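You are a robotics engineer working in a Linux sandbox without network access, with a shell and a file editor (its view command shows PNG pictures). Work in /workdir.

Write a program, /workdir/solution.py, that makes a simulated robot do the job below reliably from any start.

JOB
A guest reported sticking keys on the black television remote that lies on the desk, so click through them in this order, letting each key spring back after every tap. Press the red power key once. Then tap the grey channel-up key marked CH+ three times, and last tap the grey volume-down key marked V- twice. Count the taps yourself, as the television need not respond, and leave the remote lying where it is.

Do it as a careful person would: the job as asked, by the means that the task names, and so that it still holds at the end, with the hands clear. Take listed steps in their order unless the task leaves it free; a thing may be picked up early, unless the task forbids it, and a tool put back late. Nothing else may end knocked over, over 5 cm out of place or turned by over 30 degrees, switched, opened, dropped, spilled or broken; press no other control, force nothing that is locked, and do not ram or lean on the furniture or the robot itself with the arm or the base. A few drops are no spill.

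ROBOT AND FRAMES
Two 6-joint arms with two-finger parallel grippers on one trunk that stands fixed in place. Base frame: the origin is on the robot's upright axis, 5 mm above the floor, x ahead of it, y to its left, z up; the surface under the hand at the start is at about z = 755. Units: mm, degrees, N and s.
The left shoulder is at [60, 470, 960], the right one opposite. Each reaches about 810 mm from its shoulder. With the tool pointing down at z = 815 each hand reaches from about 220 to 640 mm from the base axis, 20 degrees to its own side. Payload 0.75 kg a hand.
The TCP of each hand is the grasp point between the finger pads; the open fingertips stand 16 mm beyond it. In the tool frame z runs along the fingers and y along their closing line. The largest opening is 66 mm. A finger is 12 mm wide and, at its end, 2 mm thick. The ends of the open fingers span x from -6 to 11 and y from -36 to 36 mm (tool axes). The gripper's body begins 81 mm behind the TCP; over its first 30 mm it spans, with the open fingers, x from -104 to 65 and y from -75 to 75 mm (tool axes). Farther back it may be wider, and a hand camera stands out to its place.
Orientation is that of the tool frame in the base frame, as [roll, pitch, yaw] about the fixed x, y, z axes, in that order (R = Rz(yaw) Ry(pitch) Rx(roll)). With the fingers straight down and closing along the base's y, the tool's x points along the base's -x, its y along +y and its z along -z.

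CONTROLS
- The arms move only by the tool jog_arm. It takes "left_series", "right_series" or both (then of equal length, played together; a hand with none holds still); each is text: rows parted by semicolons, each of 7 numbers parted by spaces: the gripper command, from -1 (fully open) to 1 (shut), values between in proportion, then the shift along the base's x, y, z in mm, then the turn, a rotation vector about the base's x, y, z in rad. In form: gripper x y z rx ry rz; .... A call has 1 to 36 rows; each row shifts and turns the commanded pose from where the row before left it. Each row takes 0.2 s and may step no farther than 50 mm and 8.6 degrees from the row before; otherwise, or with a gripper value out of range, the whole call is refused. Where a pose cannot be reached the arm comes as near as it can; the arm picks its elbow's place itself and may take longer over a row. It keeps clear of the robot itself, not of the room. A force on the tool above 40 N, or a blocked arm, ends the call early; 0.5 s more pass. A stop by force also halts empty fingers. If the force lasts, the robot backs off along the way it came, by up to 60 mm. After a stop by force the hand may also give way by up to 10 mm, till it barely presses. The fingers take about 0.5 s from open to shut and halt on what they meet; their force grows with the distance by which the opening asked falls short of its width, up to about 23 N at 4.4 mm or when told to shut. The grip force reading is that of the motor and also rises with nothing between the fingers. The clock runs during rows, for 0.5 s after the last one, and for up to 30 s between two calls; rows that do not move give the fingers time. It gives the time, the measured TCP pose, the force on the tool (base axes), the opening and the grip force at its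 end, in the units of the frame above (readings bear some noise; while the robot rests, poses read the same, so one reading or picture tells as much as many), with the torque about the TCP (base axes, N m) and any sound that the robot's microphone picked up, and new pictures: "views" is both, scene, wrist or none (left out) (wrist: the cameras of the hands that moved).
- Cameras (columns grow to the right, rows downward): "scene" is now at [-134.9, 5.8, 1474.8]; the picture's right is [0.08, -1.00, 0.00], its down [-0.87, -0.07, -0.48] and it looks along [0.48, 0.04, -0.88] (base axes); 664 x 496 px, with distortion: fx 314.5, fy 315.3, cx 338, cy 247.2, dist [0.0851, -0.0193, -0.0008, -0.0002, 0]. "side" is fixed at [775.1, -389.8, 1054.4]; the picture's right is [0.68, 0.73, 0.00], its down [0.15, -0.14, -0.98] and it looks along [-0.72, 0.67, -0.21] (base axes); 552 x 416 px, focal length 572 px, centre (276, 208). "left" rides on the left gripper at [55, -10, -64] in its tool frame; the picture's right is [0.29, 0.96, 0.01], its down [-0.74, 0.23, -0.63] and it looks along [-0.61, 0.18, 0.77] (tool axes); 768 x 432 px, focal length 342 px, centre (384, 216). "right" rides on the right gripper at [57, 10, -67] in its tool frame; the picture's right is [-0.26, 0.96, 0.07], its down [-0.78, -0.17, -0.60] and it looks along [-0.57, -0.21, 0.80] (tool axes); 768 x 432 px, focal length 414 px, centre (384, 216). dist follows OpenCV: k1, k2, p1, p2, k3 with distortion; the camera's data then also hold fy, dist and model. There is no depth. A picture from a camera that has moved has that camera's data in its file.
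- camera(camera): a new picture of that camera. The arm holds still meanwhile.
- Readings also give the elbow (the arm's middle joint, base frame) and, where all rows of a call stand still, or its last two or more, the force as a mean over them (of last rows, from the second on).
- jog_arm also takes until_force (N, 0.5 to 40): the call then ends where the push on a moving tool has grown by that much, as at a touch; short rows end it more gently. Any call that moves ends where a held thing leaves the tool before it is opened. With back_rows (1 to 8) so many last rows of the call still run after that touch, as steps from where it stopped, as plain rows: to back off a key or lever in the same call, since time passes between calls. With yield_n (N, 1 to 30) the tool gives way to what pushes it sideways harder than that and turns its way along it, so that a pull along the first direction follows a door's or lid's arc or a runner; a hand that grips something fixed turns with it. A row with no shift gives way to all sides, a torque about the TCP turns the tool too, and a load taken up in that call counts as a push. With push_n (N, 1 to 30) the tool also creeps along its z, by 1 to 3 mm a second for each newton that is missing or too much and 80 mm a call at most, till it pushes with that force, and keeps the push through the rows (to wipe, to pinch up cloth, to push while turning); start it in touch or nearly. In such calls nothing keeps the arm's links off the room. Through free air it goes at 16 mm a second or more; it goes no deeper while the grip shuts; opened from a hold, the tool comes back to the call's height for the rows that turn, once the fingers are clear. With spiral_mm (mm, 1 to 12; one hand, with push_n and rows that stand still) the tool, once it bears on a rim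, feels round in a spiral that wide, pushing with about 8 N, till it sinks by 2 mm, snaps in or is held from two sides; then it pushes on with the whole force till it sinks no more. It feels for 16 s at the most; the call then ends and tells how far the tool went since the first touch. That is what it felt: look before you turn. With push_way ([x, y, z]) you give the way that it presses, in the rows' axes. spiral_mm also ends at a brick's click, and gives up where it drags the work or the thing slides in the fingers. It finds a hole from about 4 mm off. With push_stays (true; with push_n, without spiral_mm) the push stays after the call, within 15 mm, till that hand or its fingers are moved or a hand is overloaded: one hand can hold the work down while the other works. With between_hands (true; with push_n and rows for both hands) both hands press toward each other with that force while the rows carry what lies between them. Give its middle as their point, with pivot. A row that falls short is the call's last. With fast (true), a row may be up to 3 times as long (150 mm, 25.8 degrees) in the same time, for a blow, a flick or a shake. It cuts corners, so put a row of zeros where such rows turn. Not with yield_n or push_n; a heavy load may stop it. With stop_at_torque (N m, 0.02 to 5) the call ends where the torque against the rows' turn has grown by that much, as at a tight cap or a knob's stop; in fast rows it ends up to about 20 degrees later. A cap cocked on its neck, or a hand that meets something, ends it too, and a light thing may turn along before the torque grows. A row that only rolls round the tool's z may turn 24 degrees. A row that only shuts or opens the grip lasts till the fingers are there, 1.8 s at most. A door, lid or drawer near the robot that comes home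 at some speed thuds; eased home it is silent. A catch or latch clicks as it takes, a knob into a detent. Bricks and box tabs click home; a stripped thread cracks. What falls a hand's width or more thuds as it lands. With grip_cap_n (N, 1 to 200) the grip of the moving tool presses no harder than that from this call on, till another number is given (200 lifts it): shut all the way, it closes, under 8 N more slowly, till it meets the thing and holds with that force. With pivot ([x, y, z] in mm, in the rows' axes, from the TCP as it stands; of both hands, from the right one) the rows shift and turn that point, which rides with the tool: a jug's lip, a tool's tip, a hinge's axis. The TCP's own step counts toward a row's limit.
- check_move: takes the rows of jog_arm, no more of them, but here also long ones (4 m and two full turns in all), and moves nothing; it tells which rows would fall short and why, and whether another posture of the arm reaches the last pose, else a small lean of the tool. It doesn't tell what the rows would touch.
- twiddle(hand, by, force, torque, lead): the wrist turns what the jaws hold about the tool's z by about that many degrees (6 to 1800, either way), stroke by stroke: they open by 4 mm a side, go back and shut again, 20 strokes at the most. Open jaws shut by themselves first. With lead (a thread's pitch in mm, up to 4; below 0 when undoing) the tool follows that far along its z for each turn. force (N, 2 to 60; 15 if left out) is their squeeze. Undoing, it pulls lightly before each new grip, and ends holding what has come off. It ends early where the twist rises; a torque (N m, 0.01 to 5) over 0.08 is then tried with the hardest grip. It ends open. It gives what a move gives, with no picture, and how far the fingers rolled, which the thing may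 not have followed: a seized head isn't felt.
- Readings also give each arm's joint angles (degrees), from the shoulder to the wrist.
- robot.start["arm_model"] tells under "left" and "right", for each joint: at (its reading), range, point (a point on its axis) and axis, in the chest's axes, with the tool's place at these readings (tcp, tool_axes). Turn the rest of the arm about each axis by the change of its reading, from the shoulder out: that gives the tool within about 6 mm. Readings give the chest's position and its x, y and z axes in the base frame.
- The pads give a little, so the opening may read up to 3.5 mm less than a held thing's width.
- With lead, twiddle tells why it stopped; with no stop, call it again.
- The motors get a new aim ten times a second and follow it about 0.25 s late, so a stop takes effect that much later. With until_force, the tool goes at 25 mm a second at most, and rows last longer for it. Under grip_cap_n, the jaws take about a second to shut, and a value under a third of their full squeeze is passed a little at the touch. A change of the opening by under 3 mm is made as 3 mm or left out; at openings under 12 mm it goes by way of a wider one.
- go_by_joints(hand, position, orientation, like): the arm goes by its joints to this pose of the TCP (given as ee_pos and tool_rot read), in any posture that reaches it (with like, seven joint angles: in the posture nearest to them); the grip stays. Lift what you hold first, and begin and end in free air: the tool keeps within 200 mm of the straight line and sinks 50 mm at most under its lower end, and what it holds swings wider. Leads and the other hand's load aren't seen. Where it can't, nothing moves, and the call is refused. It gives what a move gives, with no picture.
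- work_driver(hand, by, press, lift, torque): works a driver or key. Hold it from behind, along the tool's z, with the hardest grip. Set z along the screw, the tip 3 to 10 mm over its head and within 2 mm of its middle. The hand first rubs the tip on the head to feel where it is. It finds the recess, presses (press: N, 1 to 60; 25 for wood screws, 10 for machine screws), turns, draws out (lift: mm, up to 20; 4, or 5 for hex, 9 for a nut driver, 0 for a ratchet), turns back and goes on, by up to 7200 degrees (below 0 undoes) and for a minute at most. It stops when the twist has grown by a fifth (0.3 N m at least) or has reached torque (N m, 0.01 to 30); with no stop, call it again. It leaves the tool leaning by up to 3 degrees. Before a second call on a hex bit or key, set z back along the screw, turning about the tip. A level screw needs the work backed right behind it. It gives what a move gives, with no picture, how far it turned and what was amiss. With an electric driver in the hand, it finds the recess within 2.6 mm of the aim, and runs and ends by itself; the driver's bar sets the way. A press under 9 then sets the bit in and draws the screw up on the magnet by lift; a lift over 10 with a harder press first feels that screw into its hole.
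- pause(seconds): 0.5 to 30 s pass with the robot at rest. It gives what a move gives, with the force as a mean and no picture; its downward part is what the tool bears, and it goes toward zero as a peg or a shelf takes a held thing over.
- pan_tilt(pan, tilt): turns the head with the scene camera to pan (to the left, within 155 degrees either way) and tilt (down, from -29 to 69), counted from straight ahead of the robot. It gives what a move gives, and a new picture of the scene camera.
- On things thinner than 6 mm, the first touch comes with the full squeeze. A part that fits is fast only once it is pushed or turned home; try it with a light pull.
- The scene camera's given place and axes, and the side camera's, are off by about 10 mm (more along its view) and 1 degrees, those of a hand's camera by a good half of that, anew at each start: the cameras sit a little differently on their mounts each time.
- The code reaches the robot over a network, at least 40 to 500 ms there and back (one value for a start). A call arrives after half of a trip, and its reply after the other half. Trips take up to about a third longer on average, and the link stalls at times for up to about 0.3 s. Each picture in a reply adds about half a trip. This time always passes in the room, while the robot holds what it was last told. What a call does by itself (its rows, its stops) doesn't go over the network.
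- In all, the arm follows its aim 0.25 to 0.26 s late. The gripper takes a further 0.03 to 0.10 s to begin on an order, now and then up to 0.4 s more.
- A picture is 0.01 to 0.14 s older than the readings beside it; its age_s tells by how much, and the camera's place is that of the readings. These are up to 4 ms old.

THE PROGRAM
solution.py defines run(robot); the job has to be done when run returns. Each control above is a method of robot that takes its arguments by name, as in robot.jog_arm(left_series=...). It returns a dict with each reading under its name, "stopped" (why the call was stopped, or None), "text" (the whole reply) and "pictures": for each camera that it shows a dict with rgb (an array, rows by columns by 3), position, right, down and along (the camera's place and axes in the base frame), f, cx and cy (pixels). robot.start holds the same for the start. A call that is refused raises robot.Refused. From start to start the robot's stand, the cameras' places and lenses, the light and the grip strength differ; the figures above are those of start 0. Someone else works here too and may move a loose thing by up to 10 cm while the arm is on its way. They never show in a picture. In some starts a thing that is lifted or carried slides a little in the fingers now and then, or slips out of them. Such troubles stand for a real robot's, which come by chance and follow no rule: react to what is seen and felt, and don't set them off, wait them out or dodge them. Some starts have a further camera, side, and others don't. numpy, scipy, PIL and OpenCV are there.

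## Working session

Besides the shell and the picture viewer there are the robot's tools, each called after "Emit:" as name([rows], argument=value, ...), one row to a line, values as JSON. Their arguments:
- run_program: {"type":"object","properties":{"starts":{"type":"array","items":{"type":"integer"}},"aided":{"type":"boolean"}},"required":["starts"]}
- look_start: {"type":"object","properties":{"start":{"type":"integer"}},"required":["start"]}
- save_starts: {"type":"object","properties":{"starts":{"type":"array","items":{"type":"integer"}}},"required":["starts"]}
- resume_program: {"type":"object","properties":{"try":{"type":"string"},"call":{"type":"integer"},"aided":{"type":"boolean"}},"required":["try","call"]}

Start 0 reads:
t: 0.0
left_ee_pos: [315.0, 163.0, 1061.1]
left_tool_rot: [179.5, -0.5, 180.0]
left_ft_force: [-0.3, 0.1, -0.6]
left_wrist_torque: [-0.04, -0.03, 0.03]
left_opening: 66.0
left_grasp_force: 0.0
left_joint angles: [50.3, 8.2, 0.0, 79.4, 0.1, 93.1, 50.3]
left_elbow: [125.0, 391.9, 1248.1]
right_ee_pos: [338.1, -105.3, 988.6]
right_tool_rot: [-179.4, -0.5, -180.0]
right_ft_force: [0.1, 0.2, 0.5]
right_wrist_torque: [-0.06, -0.02, -0.04]
right_opening: 66.0
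right_grasp_force: 0.0
right_joint angles: [52.6, 21.0, 0.0, 74.9, 0.1, 84.9, 52.6]
right_elbow: [158.8, -340.1, 1219.0]
chest position: [-0.3, 0.1, 960.1]
chest axes: [[1.0, 0.0, 0.0], [0.0, 1.0, 0.0], [0.0, 0.0, 1.0]]
head pan, tilt: [4.6, 61.3]
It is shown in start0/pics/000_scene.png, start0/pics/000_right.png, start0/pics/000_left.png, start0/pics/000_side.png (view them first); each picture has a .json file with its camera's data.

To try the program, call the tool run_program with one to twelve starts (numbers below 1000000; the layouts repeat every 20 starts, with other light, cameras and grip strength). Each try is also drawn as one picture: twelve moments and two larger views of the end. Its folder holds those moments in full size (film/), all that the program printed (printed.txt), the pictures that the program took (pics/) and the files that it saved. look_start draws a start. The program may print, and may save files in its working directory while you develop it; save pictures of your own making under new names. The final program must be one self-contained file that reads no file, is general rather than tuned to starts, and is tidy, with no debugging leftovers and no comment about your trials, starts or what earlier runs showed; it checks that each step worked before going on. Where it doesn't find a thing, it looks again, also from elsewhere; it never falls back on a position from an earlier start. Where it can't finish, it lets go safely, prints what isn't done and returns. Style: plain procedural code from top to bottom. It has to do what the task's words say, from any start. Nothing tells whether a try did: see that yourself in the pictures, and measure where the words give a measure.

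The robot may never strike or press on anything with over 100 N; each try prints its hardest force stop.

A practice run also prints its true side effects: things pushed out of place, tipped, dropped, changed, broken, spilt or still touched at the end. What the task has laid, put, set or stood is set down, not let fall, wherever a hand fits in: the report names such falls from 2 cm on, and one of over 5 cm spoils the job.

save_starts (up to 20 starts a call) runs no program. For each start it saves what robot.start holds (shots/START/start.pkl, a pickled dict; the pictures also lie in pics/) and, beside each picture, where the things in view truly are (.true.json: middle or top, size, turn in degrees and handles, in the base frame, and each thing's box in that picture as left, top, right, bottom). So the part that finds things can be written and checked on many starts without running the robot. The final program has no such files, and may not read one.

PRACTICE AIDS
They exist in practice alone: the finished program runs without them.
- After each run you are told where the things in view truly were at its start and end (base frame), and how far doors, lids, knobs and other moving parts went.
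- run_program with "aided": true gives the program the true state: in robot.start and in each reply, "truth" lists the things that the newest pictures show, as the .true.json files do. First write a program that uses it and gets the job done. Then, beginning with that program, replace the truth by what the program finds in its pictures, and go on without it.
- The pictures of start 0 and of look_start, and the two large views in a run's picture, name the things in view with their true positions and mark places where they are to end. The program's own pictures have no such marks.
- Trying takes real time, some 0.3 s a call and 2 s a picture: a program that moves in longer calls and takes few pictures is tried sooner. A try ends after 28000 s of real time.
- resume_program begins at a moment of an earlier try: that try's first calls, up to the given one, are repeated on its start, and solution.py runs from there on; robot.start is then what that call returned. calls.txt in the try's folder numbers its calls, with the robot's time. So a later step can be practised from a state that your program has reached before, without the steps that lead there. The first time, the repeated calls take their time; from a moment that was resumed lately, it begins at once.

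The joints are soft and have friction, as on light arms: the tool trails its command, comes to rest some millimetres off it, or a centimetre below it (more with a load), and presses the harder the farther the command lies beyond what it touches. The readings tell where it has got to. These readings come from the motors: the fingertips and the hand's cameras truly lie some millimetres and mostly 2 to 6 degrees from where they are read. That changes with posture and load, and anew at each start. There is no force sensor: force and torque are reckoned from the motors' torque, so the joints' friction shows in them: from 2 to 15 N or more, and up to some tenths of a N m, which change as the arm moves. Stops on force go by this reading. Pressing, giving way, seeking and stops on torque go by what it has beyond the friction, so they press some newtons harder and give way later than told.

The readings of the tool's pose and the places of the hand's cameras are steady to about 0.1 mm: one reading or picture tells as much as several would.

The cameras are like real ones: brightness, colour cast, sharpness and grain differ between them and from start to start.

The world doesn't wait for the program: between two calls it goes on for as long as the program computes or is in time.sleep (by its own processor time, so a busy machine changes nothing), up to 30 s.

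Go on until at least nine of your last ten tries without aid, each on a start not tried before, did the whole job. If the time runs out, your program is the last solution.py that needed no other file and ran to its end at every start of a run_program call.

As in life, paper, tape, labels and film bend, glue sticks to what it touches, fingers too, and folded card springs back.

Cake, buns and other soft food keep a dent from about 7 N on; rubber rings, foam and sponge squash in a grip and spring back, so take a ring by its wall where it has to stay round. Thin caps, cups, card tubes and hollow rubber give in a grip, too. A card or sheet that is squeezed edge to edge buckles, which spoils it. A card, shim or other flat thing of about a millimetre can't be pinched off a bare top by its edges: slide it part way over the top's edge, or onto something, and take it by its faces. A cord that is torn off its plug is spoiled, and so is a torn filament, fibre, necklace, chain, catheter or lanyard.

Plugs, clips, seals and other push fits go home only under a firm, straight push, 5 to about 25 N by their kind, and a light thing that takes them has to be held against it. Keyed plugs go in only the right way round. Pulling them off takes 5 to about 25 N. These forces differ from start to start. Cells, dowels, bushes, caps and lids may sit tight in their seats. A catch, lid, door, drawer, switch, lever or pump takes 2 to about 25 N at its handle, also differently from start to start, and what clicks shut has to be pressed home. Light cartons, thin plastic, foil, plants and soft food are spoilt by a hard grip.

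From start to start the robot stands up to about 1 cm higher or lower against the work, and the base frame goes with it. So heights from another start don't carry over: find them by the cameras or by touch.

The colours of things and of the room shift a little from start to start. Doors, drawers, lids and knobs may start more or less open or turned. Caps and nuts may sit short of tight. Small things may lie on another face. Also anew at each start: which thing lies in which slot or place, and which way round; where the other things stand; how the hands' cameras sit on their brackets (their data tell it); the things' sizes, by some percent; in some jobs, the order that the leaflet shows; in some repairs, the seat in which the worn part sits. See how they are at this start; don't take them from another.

```bash
cd /workdir; ls -laR . | head -50; cat start0/pics/*.json; nproc; python3 -c "import cv2, numpy, scipy; print(cv2.__version__, numpy.__version__, scipy.__version__)"; pip list 2>/dev/null
```

```text
.:
total 16
drwxr-xr-x  4 agent agent 4096 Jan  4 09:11 .
drwxr-xr-x 22 root  root  4096 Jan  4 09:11 ..
drwxr-xr-x  2 agent agent 4096 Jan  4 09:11 pics
drwxr-xr-x  3 agent agent 4096 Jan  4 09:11 start0

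./pics:
total 8
drwxr-xr-x 2 agent agent 4096 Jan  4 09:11 .
drwxr-xr-x 4 agent agent 4096 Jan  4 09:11 ..

./start0:
total 12
drwxr-xr-x 3 agent agent 4096 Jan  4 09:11 .
drwxr-xr-x 4 agent agent 4096 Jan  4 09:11 ..
drwxr-xr-x 2 agent agent 4096 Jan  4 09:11 pics

./start0/pics:
total 1752
drwxr-xr-x 2 agent agent   4096 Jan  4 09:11 .
drwxr-xr-x 3 agent agent   4096 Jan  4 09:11 ..
-rw-r--r-- 1 agent agent    191 Jan  1  1970 000_left.json
-rw-r--r-- 1 agent agent 439206 Jan  1  1970 000_left.png
-rw-r--r-- 1 agent agent    197 Jan  1  1970 000_right.json
-rw-r--r-- 1 agent agent 430728 Jan  1  1970 000_right.png
-rw-r--r-- 1 agent agent    272 Jan  1  1970 000_scene.json
-rw-r--r-- 1 agent agent 516638 Jan  1  1970 000_scene.png
-rw-r--r-- 1 agent agent    195 Jan  1  1970 000_side.json
-rw-r--r-- 1 agent agent 371372 Jan  1  1970 000_side.png
{"position": [260.7, 153.8, 1124.7], "right": [-0.2895, 0.9571, 0.005], "down": [0.745, 0.222, 0.629], "along": [0.601, 0.1859, -0.7774], "f": 342.2, "cx": 384.0, "cy": 216.0, "age_s": 0.031}{"position": [280.8, -95.2, 1056.3], "right": [0.2617, 0.9616, -0.0831], "down": [0.7858, -0.1623, 0.5969], "along": [0.5605, -0.2216, -0.798], "f": 414.2, "cx": 384.0, "cy": 216.0, "age_s": 0.021}{"position": [-134.9, 5.8, 1474.8], "right": [0.0805, -0.9968, 0.0], "down": [-0.8744, -0.0706, -0.48], "along": [0.4784, 0.0386, -0.8773], "f": 314.5, "cx": 338.0, "cy": 247.2, "fy": 315.3, "dist": [0.0851, -0.0193, -0.0008, -0.0002, 0], "model": "radial", "age_s": 0.05}{"position": [775.1, -389.8, 1054.4], "right": [0.6814, 0.7319, 0.0], "down": [0.1519, -0.1414, -0.9782], "along": [-0.716, 0.6666, -0.2076], "f": 571.5, "cx": 276.0, "cy": 208.0, "age_s": 0.108}2
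4.12.0 2.3.5 1.16.1
```

View /workdir/start0/pics/000_scene.png

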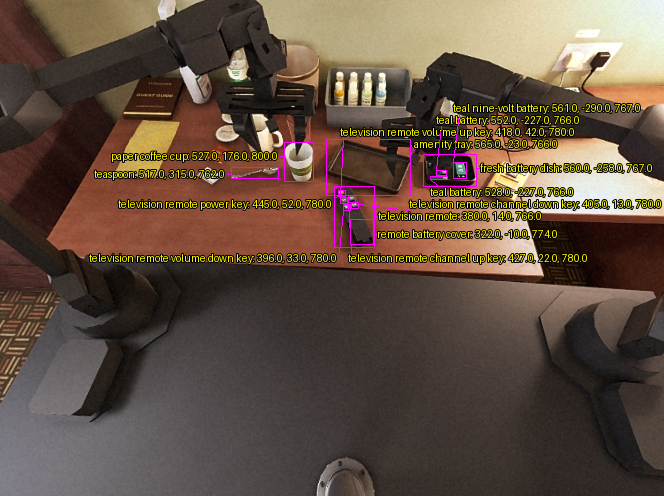

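View /workdir/start0/pics/000_right.png

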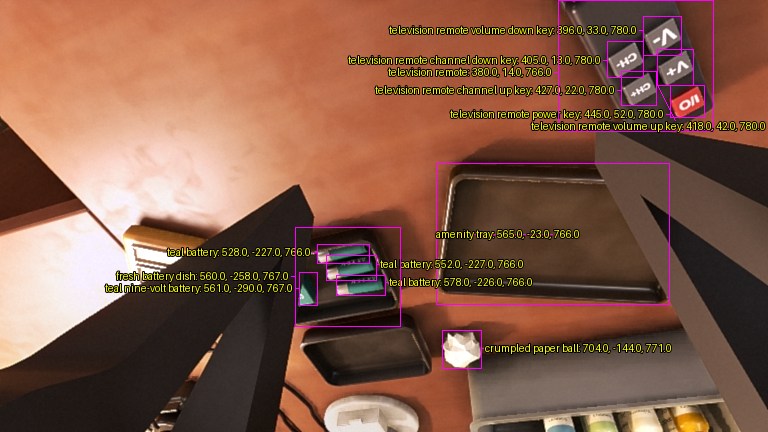

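View /workdir/start0/pics/000_left.png

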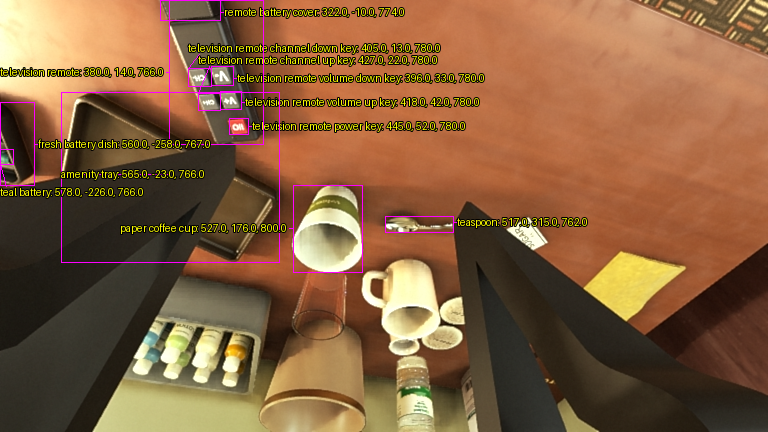

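View /workdir/start0/pics/000_side.png

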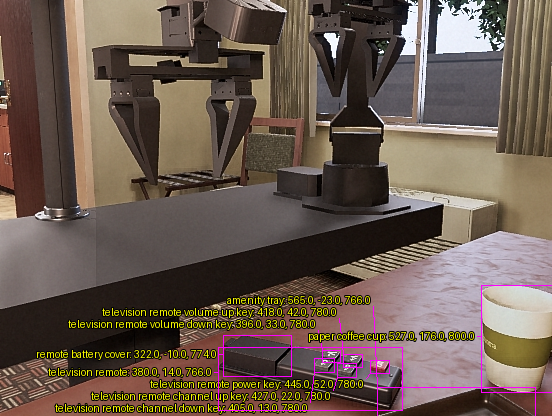

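Emit:
save_starts(starts=[0,1,2,3,4,5,6,7,8,9,10,11,12,13,14,15,16,17,18,19])

```text
shots/0: start.pkl, pics/000_scene.true.json, pics/000_right.true.json, pics/000_left.true.json, pics/000_side.true.json
shots/1: start.pkl, pics/000_scene.true.json, pics/000_right.true.json, pics/000_left.true.json, pics/000_side.true.json
shots/2: start.pkl, pics/000_scene.true.json, pics/000_right.true.json, pics/000_left.true.json, pics/000_side.true.json
shots/3: start.pkl, pics/000_scene.true.json, pics/000_right.true.json, pics/000_left.true.json, pics/000_side.true.json
shots/4: start.pkl, pics/000_scene.true.json, pics/000_right.true.json, pics/000_left.true.json, pics/000_side.true.json
shots/5: start.pkl, pics/000_scene.true.json, pics/000_right.true.json, pics/000_left.true.json, pics/000_side.true.json
shots/6: start.pkl, pics/000_scene.true.json, pics/000_right.true.json, pics/000_left.true.json, pics/000_side.true.json
shots/7: start.pkl, pics/000_scene.true.json, pics/000_right.true.json, pics/000_left.true.json, pics/000_side.true.json
shots/8: start.pkl, pics/000_scene.true.json, pics/000_right.true.json, pics/000_left.true.json, pics/000_side.true.json
shots/9: start.pkl, pics/000_scene.true.json, pics/000_right.true.json, pics/000_left.true.json, pics/000_side.true.json
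shots/10: start.pkl, pics/000_scene.true.json, pics/000_right.true.json, pics/000_left.true.json, pics/000_side.true.json
shots/11: start.pkl, pics/000_scene.true.json, pics/000_right.true.json, pics/000_left.true.json, pics/000_side.true.json
shots/12: start.pkl, pics/000_scene.true.json, pics/000_right.true.json, pics/000_left.true.json, pics/000_side.true.json
shots/13: start.pkl, pics/000_scene.true.json, pics/000_right.true.json, pics/000_left.true.json, pics/000_side.true.json
shots/14: start.pkl, pics/000_scene.true.json, pics/000_right.true.json, pics/000_left.true.json, pics/000_side.true.json
shots/15: start.pkl, pics/000_scene.true.json, pics/000_right.true.json, pics/000_left.true.json, pics/000_side.true.json
shots/16: start.pkl, pics/000_scene.true.json, pics/000_right.true.json, pics/000_left.true.json, pics/000_side.true.json
shots/17: start.pkl, pics/000_scene.true.json, pics/000_right.true.json, pics/000_left.true.json, pics/000_side.true.json
shots/18: start.pkl, pics/000_scene.true.json, pics/000_right.true.json, pics/000_left.true.json, pics/000_side.true.json
shots/19: start.pkl, pics/000_scene.true.json, pics/000_right.true.json, pics/000_left.true.json, pics/000_side.true.json
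```

```bash
cd /workdir; ls shots/0 shots/0/pics; cat shots/0/pics/000_scene.true.json; python3 -c "
import pickle
d=pickle.load(open('shots/0/start.pkl','rb'))
for k,v in d.items():
    if k=='pictures':
        for c,p in v.items(): print(c,{a:(b if a!='rgb' else b.shape) for a,b in p.items()})
    else: print(k,repr(v))
"
```

```text
shots/0:
pics
start.pkl

shots/0/pics:
000_left.json
000_left.png
000_left.true.json
000_right.json
000_right.png
000_right.true.json
000_scene.json
000_scene.png
000_scene.true.json
000_side.json
000_side.png
000_side.true.json
{"time_s": 0.0, "things": [{"name": "television remote power key", "centre": [445.0, 52.0, 780.0], "handles": [[445.0, 52.0, 783.0]], "moves": "slides", "axis": [0.0, 0.0, -1.0], "now": -0.0, "shut_open": [0.0, 2.0], "box": [338, 190, 345, 196]}, {"name": "television remote channel up key", "centre": [427.0, 22.0, 780.0], "handles": [[427.0, 22.0, 783.0]], "moves": "slides", "axis": [0.0, 0.0, -1.0], "now": -0.0, "shut_open": [0.0, 2.0], "box": [348, 195, 355, 202]}, {"name": "television remote volume down key", "centre": [396.0, 33.0, 780.0], "handles": [[396.0, 33.0, 783.0]], "moves": "slides", "axis": [0.0, 0.0, -1.0], "now": -0.0, "shut_open": [0.0, 2.0], "box": [343, 204, 350, 210]}, {"name": "remote battery cover", "centre": [322.0, -10.0, 774.0], "handles": [[295.0, -22.0, 777.0]], "moves": "turns", "axis": [-0.39, 0.92, 0.0], "pivot": [355.0, 4.0, 778.0], "now": -0.0, "shut_open": [0.0, 115.0], "box": [350, 219, 373, 244]}, {"name": "television remote channel down key", "centre": [405.0, 13.0, 780.0], "handles": [[405.0, 13.0, 783.0]], "moves": "slides", "axis": [0.0, 0.0, -1.0], "now": -0.0, "shut_open": [0.0, 2.0], "box": [351, 202, 358, 208]}, {"name": "television remote", "centre": [380.0, 14.0, 766.0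], "size": [50.0, 190.0, 23.0], "yaw": -67.0, "tilt": 0, "foot_top_z": [755.0, 778.0], "box": [334, 186, 374, 247]}, {"name": "television remote volume up key", "centre": [418.0, 42.0, 780.0], "handles": [[418.0, 42.0, 783.0]], "moves": "slides", "axis": [0.0, 0.0, -1.0], "now": -0.0, "shut_open": [0.0, 2.0], "box": [340, 197, 347, 203]}, {"name": "teal battery", "centre": [528.0, -227.0, 766.0], "size": [50.0, 15.0, 14.0], "yaw": -86.0, "tilt": 0, "foot_top_z": [759.0, 773.0], "box": [430, 176, 447, 179]}, {"name": "amenity tray", "centre": [565.0, -23.0, 766.0], "size": [225.0, 143.0, 21.0], "yaw": -108.0, "tilt": 0, "foot_top_z": [755.0, 776.0], "box": [326, 139, 410, 195]}, {"name": "teal battery", "centre": [552.0, -227.0, 766.0], "size": [50.0, 15.0, 14.0], "yaw": -86.0, "tilt": 0, "foot_top_z": [759.0, 773.0], "box": [436, 170, 446, 175]}, {"name": "paper coffee cup", "centre": [527.0, 176.0, 800.0], "size": [78.0, 74.0, 90.0], "yaw": -51.0, "tilt": 0, "foot_top_z": [755.0, 845.0], "box": [284, 142, 313, 181]}, {"name": "teal battery", "centre": [578.0, -226.0, 766.0], "size": [50.0, 15.0, 14.0], "yaw": -91.0, "tilt": 0, "foot_top_z": [759.0, 773.0]}, {"name": "fresh battery dish", "centre": [560.0, -258.0, 767.0], "size": [138.0, 99.0, 24.0], "yaw": -89.0, "tilt": 0, "foot_top_z": [755.0, 779.0], "box": [423, 154, 476, 186]}, {"name": "teal nine-volt battery", "centre": [561.0, -290.0, 767.0], "size": [45.0, 26.0, 17.0], "yaw": -179.0, "tilt": 0, "foot_top_z": [759.0, 776.0], "box": [453, 162, 466, 178]}, {"name": "teaspoon", "centre": [517.0, 315.0, 762.0], "size": [140.0, 29.0, 14.0], "yaw": -77.0, "tilt": 0, "foot_top_z": [755.0, 769.0], "handles": [[512.0, 334.0, 762.0]], "box": [231, 167, 278, 178]}, {"name": "crumpled paper ball", "centre": [704.0, -144.0,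 771.0], "size": [52.0, 42.0, 33.0], "yaw": -171.0, "tilt": 0, "foot_top_z": [755.0, 788.0]}]}stopped None
text 't: 0.0\nleft_ee_pos: [315.0, 163.0, 1061.1]\nleft_tool_rot: [179.5, -0.5, 180.0]\nleft_ft_force: [-0.3, 0.1, -0.6]\nleft_wrist_torque: [-0.04, -0.03, 0.03]\nleft_opening: 66.0\nleft_grasp_force: 0.0\nleft_joint angles: [50.3, 8.2, 0.0, 79.4, 0.1, 93.1, 50.3]\nleft_elbow: [125.0, 391.9, 1248.1]\nright_ee_pos: [338.1, -105.3, 988.6]\nright_tool_rot: [-179.4, -0.5, -180.0]\nright_ft_force: [0.1, 0.2, 0.5]\nright_wrist_torque: [-0.06, -0.02, -0.04]\nright_opening: 66.0\nright_grasp_force: 0.0\nright_joint angles: [52.6, 21.0, 0.0, 74.9, 0.1, 84.9, 52.6]\nright_elbow: [158.8, -340.1, 1219.0]\nchest position: [-0.3, 0.1, 960.1]\nchest axes: [[1.0, 0.0, 0.0], [0.0, 1.0, 0.0], [0.0, 0.0, 1.0]]\nhead pan, tilt: [4.6, 61.3]'
t 0.0
left_ee_pos [315.0, 163.0, 1061.1]
left_tool_rot [179.5, -0.5, 180.0]
left_ft_force [-0.3, 0.1, -0.6]
left_wrist_torque [-0.04, -0.03, 0.03]
left_opening 66.0
left_grasp_force 0.0
left_joint angles [50.3, 8.2, 0.0, 79.4, 0.1, 93.1, 50.3]
left_elbow [125.0, 391.9, 1248.1]
right_ee_pos [338.1, -105.3, 988.6]
right_tool_rot [-179.4, -0.5, -180.0]
right_ft_force [0.1, 0.2, 0.5]
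right_wrist_torque [-0.06, -0.02, -0.04]
right_opening 66.0
right_grasp_force 0.0
right_joint angles [52.6, 21.0, 0.0, 74.9, 0.1, 84.9, 52.6]
right_elbow [158.8, -340.1, 1219.0]
chest position [-0.3, 0.1, 960.1]
chest axes [[1.0, 0.0, 0.0], [0.0, 1.0, 0.0], [0.0, 0.0, 1.0]]
head pan, tilt [4.6, 61.3]
scene {'position': array([-134.9,    5.8, 1474.8]), 'right': array([ 0.0805, -0.9968,  0.    ]), 'down': array([-0.8744, -0.0706, -0.48  ]), 'along': array([ 0.4784,  0.0386, -0.8773]), 'f': 314.5, 'cx': 338.0, 'cy': 247.2, 'fy': 315.3, 'dist': array([ 0.0851, -0.0193, -0.0008, -0.0002,  0.    ]), 'model': 'radial', 'age_s': 0.05, 'rgb': (496, 664, 3)}
right {'position': array([ 280.8,  -95.2, 1056.3]), 'right': array([ 0.2617,  0.9616, -0.0831]), 'down': array([ 0.7858, -0.1623,  0.5969]), 'along': array([ 0.5605, -0.2216, -0.798 ]), 'f': 414.2, 'cx': 384.0, 'cy': 216.0, 'age_s': 0.021, 'rgb': (432, 768, 3)}
left {'position': array([ 260.7,  153.8, 1124.7]), 'right': array([-0.2895,  0.9571,  0.005 ]), 'down': array([0.745, 0.222, 0.629]), 'along': array([ 0.601 ,  0.1859, -0.7774]), 'f': 342.2, 'cx': 384.0, 'cy': 216.0, 'age_s': 0.031, 'rgb': (432, 768, 3)}
side {'position': array([ 775.1, -389.8, 1054.4]), 'right': array([0.6814, 0.7319, 0.    ]), 'down': array([ 0.1519, -0.1414, -0.9782]), 'along': array([-0.716 ,  0.6666, -0.2076]), 'f': 571.5, 'cx': 276.0, 'cy': 208.0, 'age_s': 0.108, 'rgb': (416, 552, 3)}
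arm_model {'left': {'at': [50.27, 8.23, 0.01, 79.38, 0.06, 93.13, 50.27], 'range': [[-175.0, 175.0], [-104.0, 70.0], [0.0, 0.0], [2.0, 178.0], [-175.0, 175.0], [-105.0, 126.0], [-175.0, 175.0]], 'point': [[60.0, 470.0, -48.0], [60.0, 470.0, 0.0], [60.0, 470.0, 0.0], [125.1, 391.6, 288.4], [252.8, 237.9, 296.7], [316.7, 161.1, 300.9], [315.8, 162.1, 196.1]], 'axis': [[0.0, 0.0, -1.0], [0.7691, 0.6391, 0.0], [0.0, 0.0, 0.0], [0.7691, 0.6391, 0.0], [-0.6386, 0.7684, -0.0417], [0.7691, 0.6391, -0.0011], [0.0091, -0.0092, 0.9999]], 'slides': [False, False, False, False, False, False, False], 'tcp': [315.0, 163.0, 101.1], 'tool_axes': [[-1.0, -0.0007, 0.0083], [-0.0007, 1.0, 0.0093], [-0.0083, 0.0092, -0.9999]]}, 'right': {'at': [52.65, 20.97, 0.0, 74.89, 0.06, 84.91, 52.64], 'range': [[-175.0, 175.0], [-104.0, 70.0], [0.0, 0.0], [2.0, 178.0], [-175.0, 175.0], [-105.0, 126.0], [-175.0, 175.0]], 'point': [[60.0, -470.0, -48.1], [60.0, -470.0, 0.0], [60.0, -470.0, 0.0], [158.9, -340.5, 258.8], [279.6, -182.3, 238.4], [339.9, -103.2, 228.2], [339.0, -104.3, 123.5]], 'axis': [[0.0, 0.0, 1.0], [-0.7949, 0.6067, 0.0], [0.0, 0.0, 0.0], [-0.7949, 0.6067, 0.0], [0.6035, 0.7908, -0.102], [-0.7949, 0.6068, 0.001], [-0.0088, -0.01, -0.9999]], 'slides': [False, False, False, False, False, False, False], 'tcp': [338.2, -105.2, 28.5], 'tool_axes': [[-1.0, 0.0007, 0.008], [0.0006, 1.0, -0.01], [-0.008, -0.01, -0.9999]]}}
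```

```bash
cd /workdir; cat > summ.py <<'E'
import pickle,json,glob,numpy as np,cv2
for s in range(20):
    d=pickle.load(open(f'shots/{s}/start.pkl','rb'))
    th={}
    for f in glob.glob(f'shots/{s}/pics/*.true.json'):
        for t in json.load(open(f))['things']: th[t['name']]=t
    r=th['television remote']
    a=np.radians(r['yaw']);R=np.array([[np.cos(a),np.sin(a)],[-np.sin(a),np.cos(a)]])
    print(s,r['centre'],r['size'],r['yaw'],r['foot_top_z'],d['left_ee_pos'],d['right_ee_pos'],list(d['pictures']),[round(d['pictures'][c]['f']) for c in ('scene','left','right')],d['head pan, tilt'])
    print('    ',[(k,(R@(np.array(th['television remote '+k+' key']['centre'][:2])-r['centre'][:2])).round(1).tolist(),th['television remote '+k+' key']['handles'][0][2]) for k in ['power','channel up','channel down','volume up','volume down']])
    near=sorted((round(np.linalg.norm(np.array(t['centre'][:2])-th['television remote power key']['centre'][:2])),n,t.get('foot_top_z')) for n,t in th.items() if 'remote' not in n and 'centre' in t)
    print('    ',near[:4])
for c in ['scene','left','right']:
  ims=[pickle.load(open(f'shots/{s}/start.pkl','rb'))['pictures'][c]['rgb'] for s in range(20)]
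  print([i.shape for i in ims])
  if c=='scene': ims=[i[60:300,150:550] for i in ims]
  else: ims=[cv2.resize(i,(480,270),interpolation=cv2.INTER_AREA) for i in ims]
  cv2.imwrite(f'm_{c}.png',np.vstack([np.hstack(ims[i*4:i*4+4]) for i in range(5)])[:,:,::-1])
E
python3 summ.py
```

```text
0 [380.0, 14.0, 766.0] [50.0, 190.0, 23.0] -67.0 [755.0, 778.0] [315.0, 163.0, 1061.1] [338.1, -105.3, 988.6] ['scene', 'right', 'left', 'side'] [314, 342, 414] [4.6, 61.3]
     [('power', [-9.6, 74.7], 783.0), ('channel up', [11.0, 46.4], 783.0), ('channel down', [10.7, 22.6], 783.0), ('volume up', [-10.9, 45.9], 783.0), ('volume down', [-11.2, 22.2], 783.0)]
     [(142, 'amenity tray', [755.0, 776.0]), (149, 'paper coffee cup', [755.0, 845.0]), (273, 'teaspoon', [755.0, 769.0]), (308, 'teal battery', [759.0, 773.0])]
1 [376.0, 3.0, 767.0] [50.0, 190.0, 23.0] -148.0 [756.0, 779.0] [327.1, 136.7, 1022.5] [401.1, -195.6, 976.6] ['scene', 'right', 'left', 'side'] [309, 385, 366] [-12.4, 45.7]
     [('power', [-9.7, 73.2], 784.0), ('channel up', [11.4, 44.7], 784.0), ('channel down', [11.0, 21.4], 784.0), ('volume up', [-10.5, 45.5], 784.0), ('volume down', [-10.6, 20.8], 784.0)]
     [(126, 'amenity tray', [756.0, 778.0]), (255, 'paper coffee cup', [756.0, 846.0]), (266, 'teal battery', [760.0, 774.0]), (287, 'fresh battery dish', [756.0, 780.0])]
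2 [361.0, 65.0, 762.0] [50.0, 190.0, 23.0] -37.0 [751.0, 774.0] [398.3, 302.8, 986.7] [289.3, -20.0, 1059.2] ['scene', 'right', 'left', 'side'] [292, 345, 397] [34.4, 66.2]
     [('power', [-9.0, 73.4], 779.0), ('channel up', [12.1, 45.4], 779.0), ('channel down', [11.6, 21.2], 779.0), ('volume up', [-10.7, 45.8], 779.0), ('volume down', [-11.2, 21.6], 779.0)]
     [(161, 'paper coffee cup', [751.0, 841.0]), (191, 'amenity tray', [751.0, 771.0]), (260, 'teaspoon', [751.0, 765.0]), (284, 'water glass', [751.0, 841.0])]
3 [355.0, 9.0, 764.0] [50.0, 190.0, 23.0] -147.0 [752.0, 775.0] [333.4, 120.6, 1035.2] [322.7, -146.2, 1060.7] ['scene', 'right', 'left', 'side'] [255, 366, 381] [-7.9, 54.7]
     [('power', [-10.6, 73.7], 780.0), ('channel up', [10.5, 45.6], 780.0), ('channel down', [10.6, 21.8], 780.0), ('volume up', [-11.9, 45.9], 780.0), ('volume down', [-11.1, 21.5], 780.0)]
     [(142, 'amenity tray', [752.0, 774.0]), (228, 'paper coffee cup', [752.0, 843.0]), (251, 'teal battery', [756.0, 770.0]), (261, 'fresh battery dish', [752.0, 777.0])]
4 [434.0, -20.0, 781.0] [50.0, 190.0, 23.0] -70.0 [770.0, 793.0] [368.5, 198.4, 1024.0] [334.9, -115.2, 989.9] ['scene', 'right', 'left', 'side'] [285, 333, 383] [-1.3, 52.1]
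     [('power', [-10.3, 74.0], 798.0), ('channel up', [10.4, 46.2], 798.0), ('channel down', [11.4, 22.5], 798.0), ('volume up', [-11.1, 45.5], 798.0), ('volume down', [-11.1, 22.1], 798.0)]
     [(153, 'paper coffee cup', [770.0, 860.0]), (171, 'amenity tray', [770.0, 792.0]), (257, 'teaspoon', [770.0, 784.0]), (330, 'teal battery', [774.0, 788.0])]
5 [423.0, 28.0, 780.0] [50.0, 190.0, 23.0] -126.0 [768.0, 791.0] [330.5, 128.7, 1056.5] [274.2, -94.6, 1057.9] ['scene', 'right', 'left', 'side'] [319, 396, 336] [-9.0, 53.9]
     [('power', [-9.7, 74.6], 796.0), ('channel up', [11.7, 46.8], 796.0), ('channel down', [11.3, 21.8], 796.0), ('volume up', [-10.5, 46.8], 796.0), ('volume down', [-10.1, 22.4], 796.0)]
     [(134, 'amenity tray', [768.0, 791.0]), (192, 'paper coffee cup', [768.0, 859.0]), (241, 'teal battery', [772.0, 786.0]), (276, 'fresh battery dish', [768.0, 792.0])]
6 [446.0, -38.0, 780.0] [50.0, 190.0, 23.0] -37.0 [768.0, 791.0] [276.8, 88.4, 1077.2] [322.2, -147.5, 1060.8] ['scene', 'right', 'left', 'side'] [318, 381, 408] [20.1, 58.3]
     [('power', [-9.6, 74.2], 796.0), ('channel up', [11.5, 46.2], 796.0), ('channel down', [11.0, 22.0], 796.0), ('volume up', [-10.7, 45.8], 796.0), ('volume down', [-10.5, 22.2], 796.0)]
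     [(171, 'paper coffee cup', [768.0, 859.0]), (217, 'amenity tray', [768.0, 790.0]), (359, 'teal battery', [772.0, 786.0]), (366, 'fresh battery dish', [768.0, 792.0])]
7 [409.0, 5.0, 765.0] [50.0, 190.0, 23.0] -70.0 [753.0, 776.0] [365.3, 203.0, 990.9] [335.9, -112.0, 1028.4] ['scene', 'right', 'left', 'side'] [255, 356, 415] [17.8, 46.3]
     [('power', [-9.0, 74.6], 781.0), ('channel up', [11.4, 45.9], 781.0), ('channel down', [11.4, 22.5], 781.0), ('volume up', [-10.8, 46.5], 781.0), ('volume down', [-11.1, 22.1], 781.0)]
     [(152, 'amenity tray', [753.0, 775.0]), (167, 'paper coffee cup', [753.0, 844.0]), (286, 'teaspoon', [753.0, 768.0]), (302, 'hotel mug', [753.0, 842.0])]
8 [428.0, -43.0, 779.0] [50.0, 190.0, 23.0] -66.0 [768.0, 791.0] [274.6, 94.3, 1073.2] [262.6, -123.8, 1079.8] ['scene', 'right', 'left', 'side'] [306, 416, 330] [3.9, 54.0]
     [('power', [-9.6, 74.3], 796.0), ('channel up', [11.8, 46.2], 796.0), ('channel down', [11.1, 22.4], 796.0), ('volume up', [-10.1, 46.1], 796.0), ('volume down', [-10.8, 22.3], 796.0)]
     [(160, 'paper coffee cup', [768.0, 858.0])]
9 [413.0, -8.0, 778.0] [50.0, 190.0, 23.0] -124.0 [767.0, 790.0] [340.5, 98.9, 1037.5] [367.0, -201.0, 1031.0] ['scene', 'right', 'left', 'side'] [255, 402, 380] [-27.2, 45.2]
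     [('power', [-10.1, 74.0], 795.0), ('channel up', [11.1, 46.1], 795.0), ('channel down', [11.0, 23.1], 795.0), ('volume up', [-11.1, 46.8], 795.0), ('volume down', [-11.5, 22.4], 795.0)]
     [(141, 'amenity tray', [767.0, 788.0]), (235, 'paper coffee cup', [767.0, 857.0]), (249, 'teal battery', [771.0, 785.0]), (272, 'fresh battery dish', [767.0, 791.0])]
10 [377.0, -3.0, 780.0] [50.0, 190.0, 23.0] -38.0 [769.0, 792.0] [372.8, 190.3, 1017.9] [334.6, -114.7, 998.8] ['scene', 'right', 'left', 'side'] [295, 403, 373] [0.1, 41.3]
     [('power', [-10.1, 74.6], 797.0), ('channel up', [10.7, 46.4], 797.0), ('channel down', [11.4, 22.8], 797.0), ('volume up', [-10.7, 46.2], 797.0), ('volume down', [-10.8, 22.0], 797.0)]
     [(166, 'paper coffee cup', [769.0, 859.0]), (232, 'amenity tray', [769.0, 790.0]), (274, 'teaspoon', [769.0, 783.0]), (353, 'teal battery', [772.0, 786.0])]
11 [395.0, 62.0, 762.0] [50.0, 190.0, 23.0] -105.0 [750.0, 773.0] [355.1, 220.9, 987.4] [281.0, -71.6, 1053.5] ['scene', 'right', 'left', 'side'] [259, 359, 379] [12.9, 61.9]
     [('power', [-9.5, 74.1], 778.0), ('channel up', [11.6, 45.6], 778.0), ('channel down', [10.8, 21.5], 778.0), ('volume up', [-11.2, 45.7], 778.0), ('volume down', [-11.0, 21.9], 778.0)]
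     [(143, 'amenity tray', [750.0, 772.0]), (192, 'paper coffee cup', [750.0, 841.0]), (248, 'teal battery', [754.0, 768.0]), (273, 'water glass', [750.0, 840.0])]
12 [316.0, -17.0, 767.0] [50.0, 190.0, 23.0] -104.0 [756.0, 779.0] [339.6, 102.0, 1027.3] [380.1, -173.9, 985.3] ['scene', 'right', 'left', 'side'] [262, 412, 366] [1.8, 43.7]
     [('power', [-11.4, 74.5], 784.0), ('channel up', [10.0, 46.8], 784.0), ('channel down', [10.9, 22.3], 784.0), ('volume up', [-11.6, 46.6], 784.0), ('volume down', [-11.6, 21.8], 784.0)]
     [(124, 'amenity tray', [756.0, 776.0]), (213, 'paper coffee cup', [756.0, 846.0]), (232, 'teal battery', [760.0, 774.0]), (255, 'fresh battery dish', [756.0, 780.0])]
13 [393.0, -29.0, 763.0] [50.0, 190.0, 23.0] -38.0 [752.0, 775.0] [330.9, 126.0, 985.0] [330.9, -125.9, 1028.3] ['scene', 'right', 'left', 'side'] [290, 331, 406] [-13.6, 50.6]
     [('power', [-10.9, 74.0], 780.0), ('channel up', [10.7, 46.4], 780.0), ('channel down', [10.6, 22.2], 780.0), ('volume up', [-10.7, 46.2], 780.0), ('volume down', [-10.8, 22.0], 780.0)]
     [(154, 'paper coffee cup', [752.0, 842.0]), (167, 'amenity tray', [752.0, 773.0]), (257, 'teaspoon', [752.0, 766.0]), (261, 'water glass', [752.0, 842.0])]
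14 [452.0, 16.0, 773.0] [50.0, 190.0, 23.0] -127.0 [761.0, 784.0] [328.2, 131.8, 1000.9] [327.1, -136.3, 1048.2] ['scene', 'right', 'left', 'side'] [278, 348, 336] [-15.9, 57.0]
     [('power', [-9.6, 74.2], 789.0), ('channel up', [11.5, 46.2], 789.0), ('channel down', [11.0, 22.0], 789.0), ('volume up', [-10.7, 45.8], 789.0), ('volume down', [-10.5, 22.2], 789.0)]
     [(148, 'amenity tray', [761.0, 783.0]), (230, 'teal battery', [765.0, 779.0]), (231, 'paper coffee cup', [761.0, 852.0]), (239, 'fresh battery dish', [761.0, 786.0])]
15 [403.0, 41.0, 778.0] [50.0, 190.0, 23.0] -140.0 [766.0, 789.0] [390.0, 151.0, 979.0] [331.5, -124.9, 985.1] ['scene', 'right', 'left', 'side'] [263, 377, 331] [7.5, 54.7]
     [('power', [-10.8, 74.3], 794.0), ('channel up', [10.8, 47.1], 794.0), ('channel down', [10.8, 22.2], 794.0), ('volume up', [-11.1, 45.9], 794.0), ('volume down', [-11.2, 22.4], 794.0)]
     [(151, 'amenity tray', [766.0, 790.0]), (224, 'paper coffee cup', [766.0, 857.0]), (232, 'teal battery', [770.0, 784.0]), (264, 'fresh battery dish', [766.0, 791.0])]
16 [388.0, 38.0, 767.0] [50.0, 190.0, 23.0] -132.0 [756.0, 779.0] [380.8, 173.7, 976.4] [330.7, -126.6, 1043.0] ['scene', 'right', 'left', 'side'] [314, 337, 392] [-5.7, 42.9]
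     [('power', [-8.9, 74.1], 784.0), ('channel up', [11.6, 45.4], 784.0), ('channel down', [11.7, 21.3], 784.0), ('volume up', [-10.3, 45.9], 784.0), ('volume down', [-10.2, 21.8], 784.0)]
     [(154, 'amenity tray', [756.0, 778.0]), (233, 'paper coffee cup', [756.0, 846.0]), (246, 'teal battery', [760.0, 774.0]), (273, 'fresh battery dish', [756.0, 779.0])]
17 [321.0, -3.0, 768.0] [50.0, 190.0, 23.0] -129.0 [756.0, 779.0] [340.5, 94.5, 971.8] [376.1, -182.7, 994.4] ['scene', 'right', 'left', 'side'] [284, 371, 352] [20.6, 59.1]
     [('power', [-10.0, 74.3], 784.0), ('channel up', [11.3, 46.5], 784.0), ('channel down', [11.6, 22.2], 784.0), ('volume up', [-10.7, 46.6], 784.0), ('volume down', [-10.4, 22.4], 784.0)]
     [(145, 'amenity tray', [756.0, 779.0]), (211, 'teal battery', [760.0, 774.0]), (231, 'paper coffee cup', [756.0, 847.0]), (245, 'fresh battery dish', [756.0, 780.0])]
18 [390.0, -27.0, 766.0] [50.0, 190.0, 23.0] -122.0 [754.0, 777.0] [338.8, 103.2, 989.1] [355.1, -219.5, 1038.1] ['scene', 'right', 'left', 'side'] [269, 369, 412] [-4.9, 46.6]
     [('power', [-9.7, 74.1], 782.0), ('channel up', [11.3, 46.0], 782.0), ('channel down', [11.4, 21.3], 782.0), ('volume up', [-10.6, 45.3], 782.0), ('volume down', [-10.2, 21.9], 782.0)]
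     [(137, 'amenity tray', [754.0, 776.0]), (205, 'paper coffee cup', [754.0, 845.0]), (244, 'teal battery', [758.0, 772.0]), (263, 'fresh battery dish', [754.0, 778.0])]
19 [442.0, 24.0, 771.0] [50.0, 190.0, 23.0] -91.0 [759.0, 782.0] [370.1, 195.7, 1031.9] [332.4, -121.7, 1025.7] ['scene', 'right', 'left', 'side'] [313, 409, 386] [15.5, 59.1]
     [('power', [-10.3, 73.8], 787.0), ('channel up', [10.2, 46.2], 787.0), ('channel down', [10.6, 22.2], 787.0), ('volume up', [-11.8, 46.8], 787.0), ('volume down', [-11.4, 22.8], 787.0)]
     [(199, 'paper coffee cup', [759.0, 850.0]), (264, 'teal battery', [763.0, 777.0]), (293, 'fresh battery dish', [759.0, 783.0]), (315, 'teaspoon', [759.0, 774.0])]
[(496, 664, 3), (496, 664, 3), (496, 664, 3), (496, 664, 3), (496, 664, 3), (496, 664, 3), (496, 664, 3), (496, 664, 3), (496, 664, 3), (496, 664, 3), (496, 664, 3), (496, 664, 3), (496, 664, 3), (496, 664, 3), (496, 664, 3), (496, 664, 3), (496, 664, 3), (496, 664, 3), (496, 664, 3), (496, 664, 3)]
[(432, 768, 3), (432, 768, 3), (432, 768, 3), (432, 768, 3), (432, 768, 3), (432, 768, 3), (432, 768, 3), (432, 768, 3), (432, 768, 3), (432, 768, 3), (432, 768, 3), (432, 768, 3), (432, 768, 3), (432, 768, 3), (432, 768, 3), (432, 768, 3), (432, 768, 3), (432, 768, 3), (432, 768, 3), (432, 768, 3)]
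[(432, 768, 3), (432, 768, 3), (432, 768, 3), (432, 768, 3), (432, 768, 3), (432, 768, 3), (432, 768, 3), (432, 768, 3), (432, 768, 3), (432, 768, 3), (432, 768, 3), (432, 768, 3), (432, 768, 3), (432, 768, 3), (432, 768, 3), (432, 768, 3), (432, 768, 3), (432, 768, 3), (432, 768, 3), (432, 768, 3)]
```

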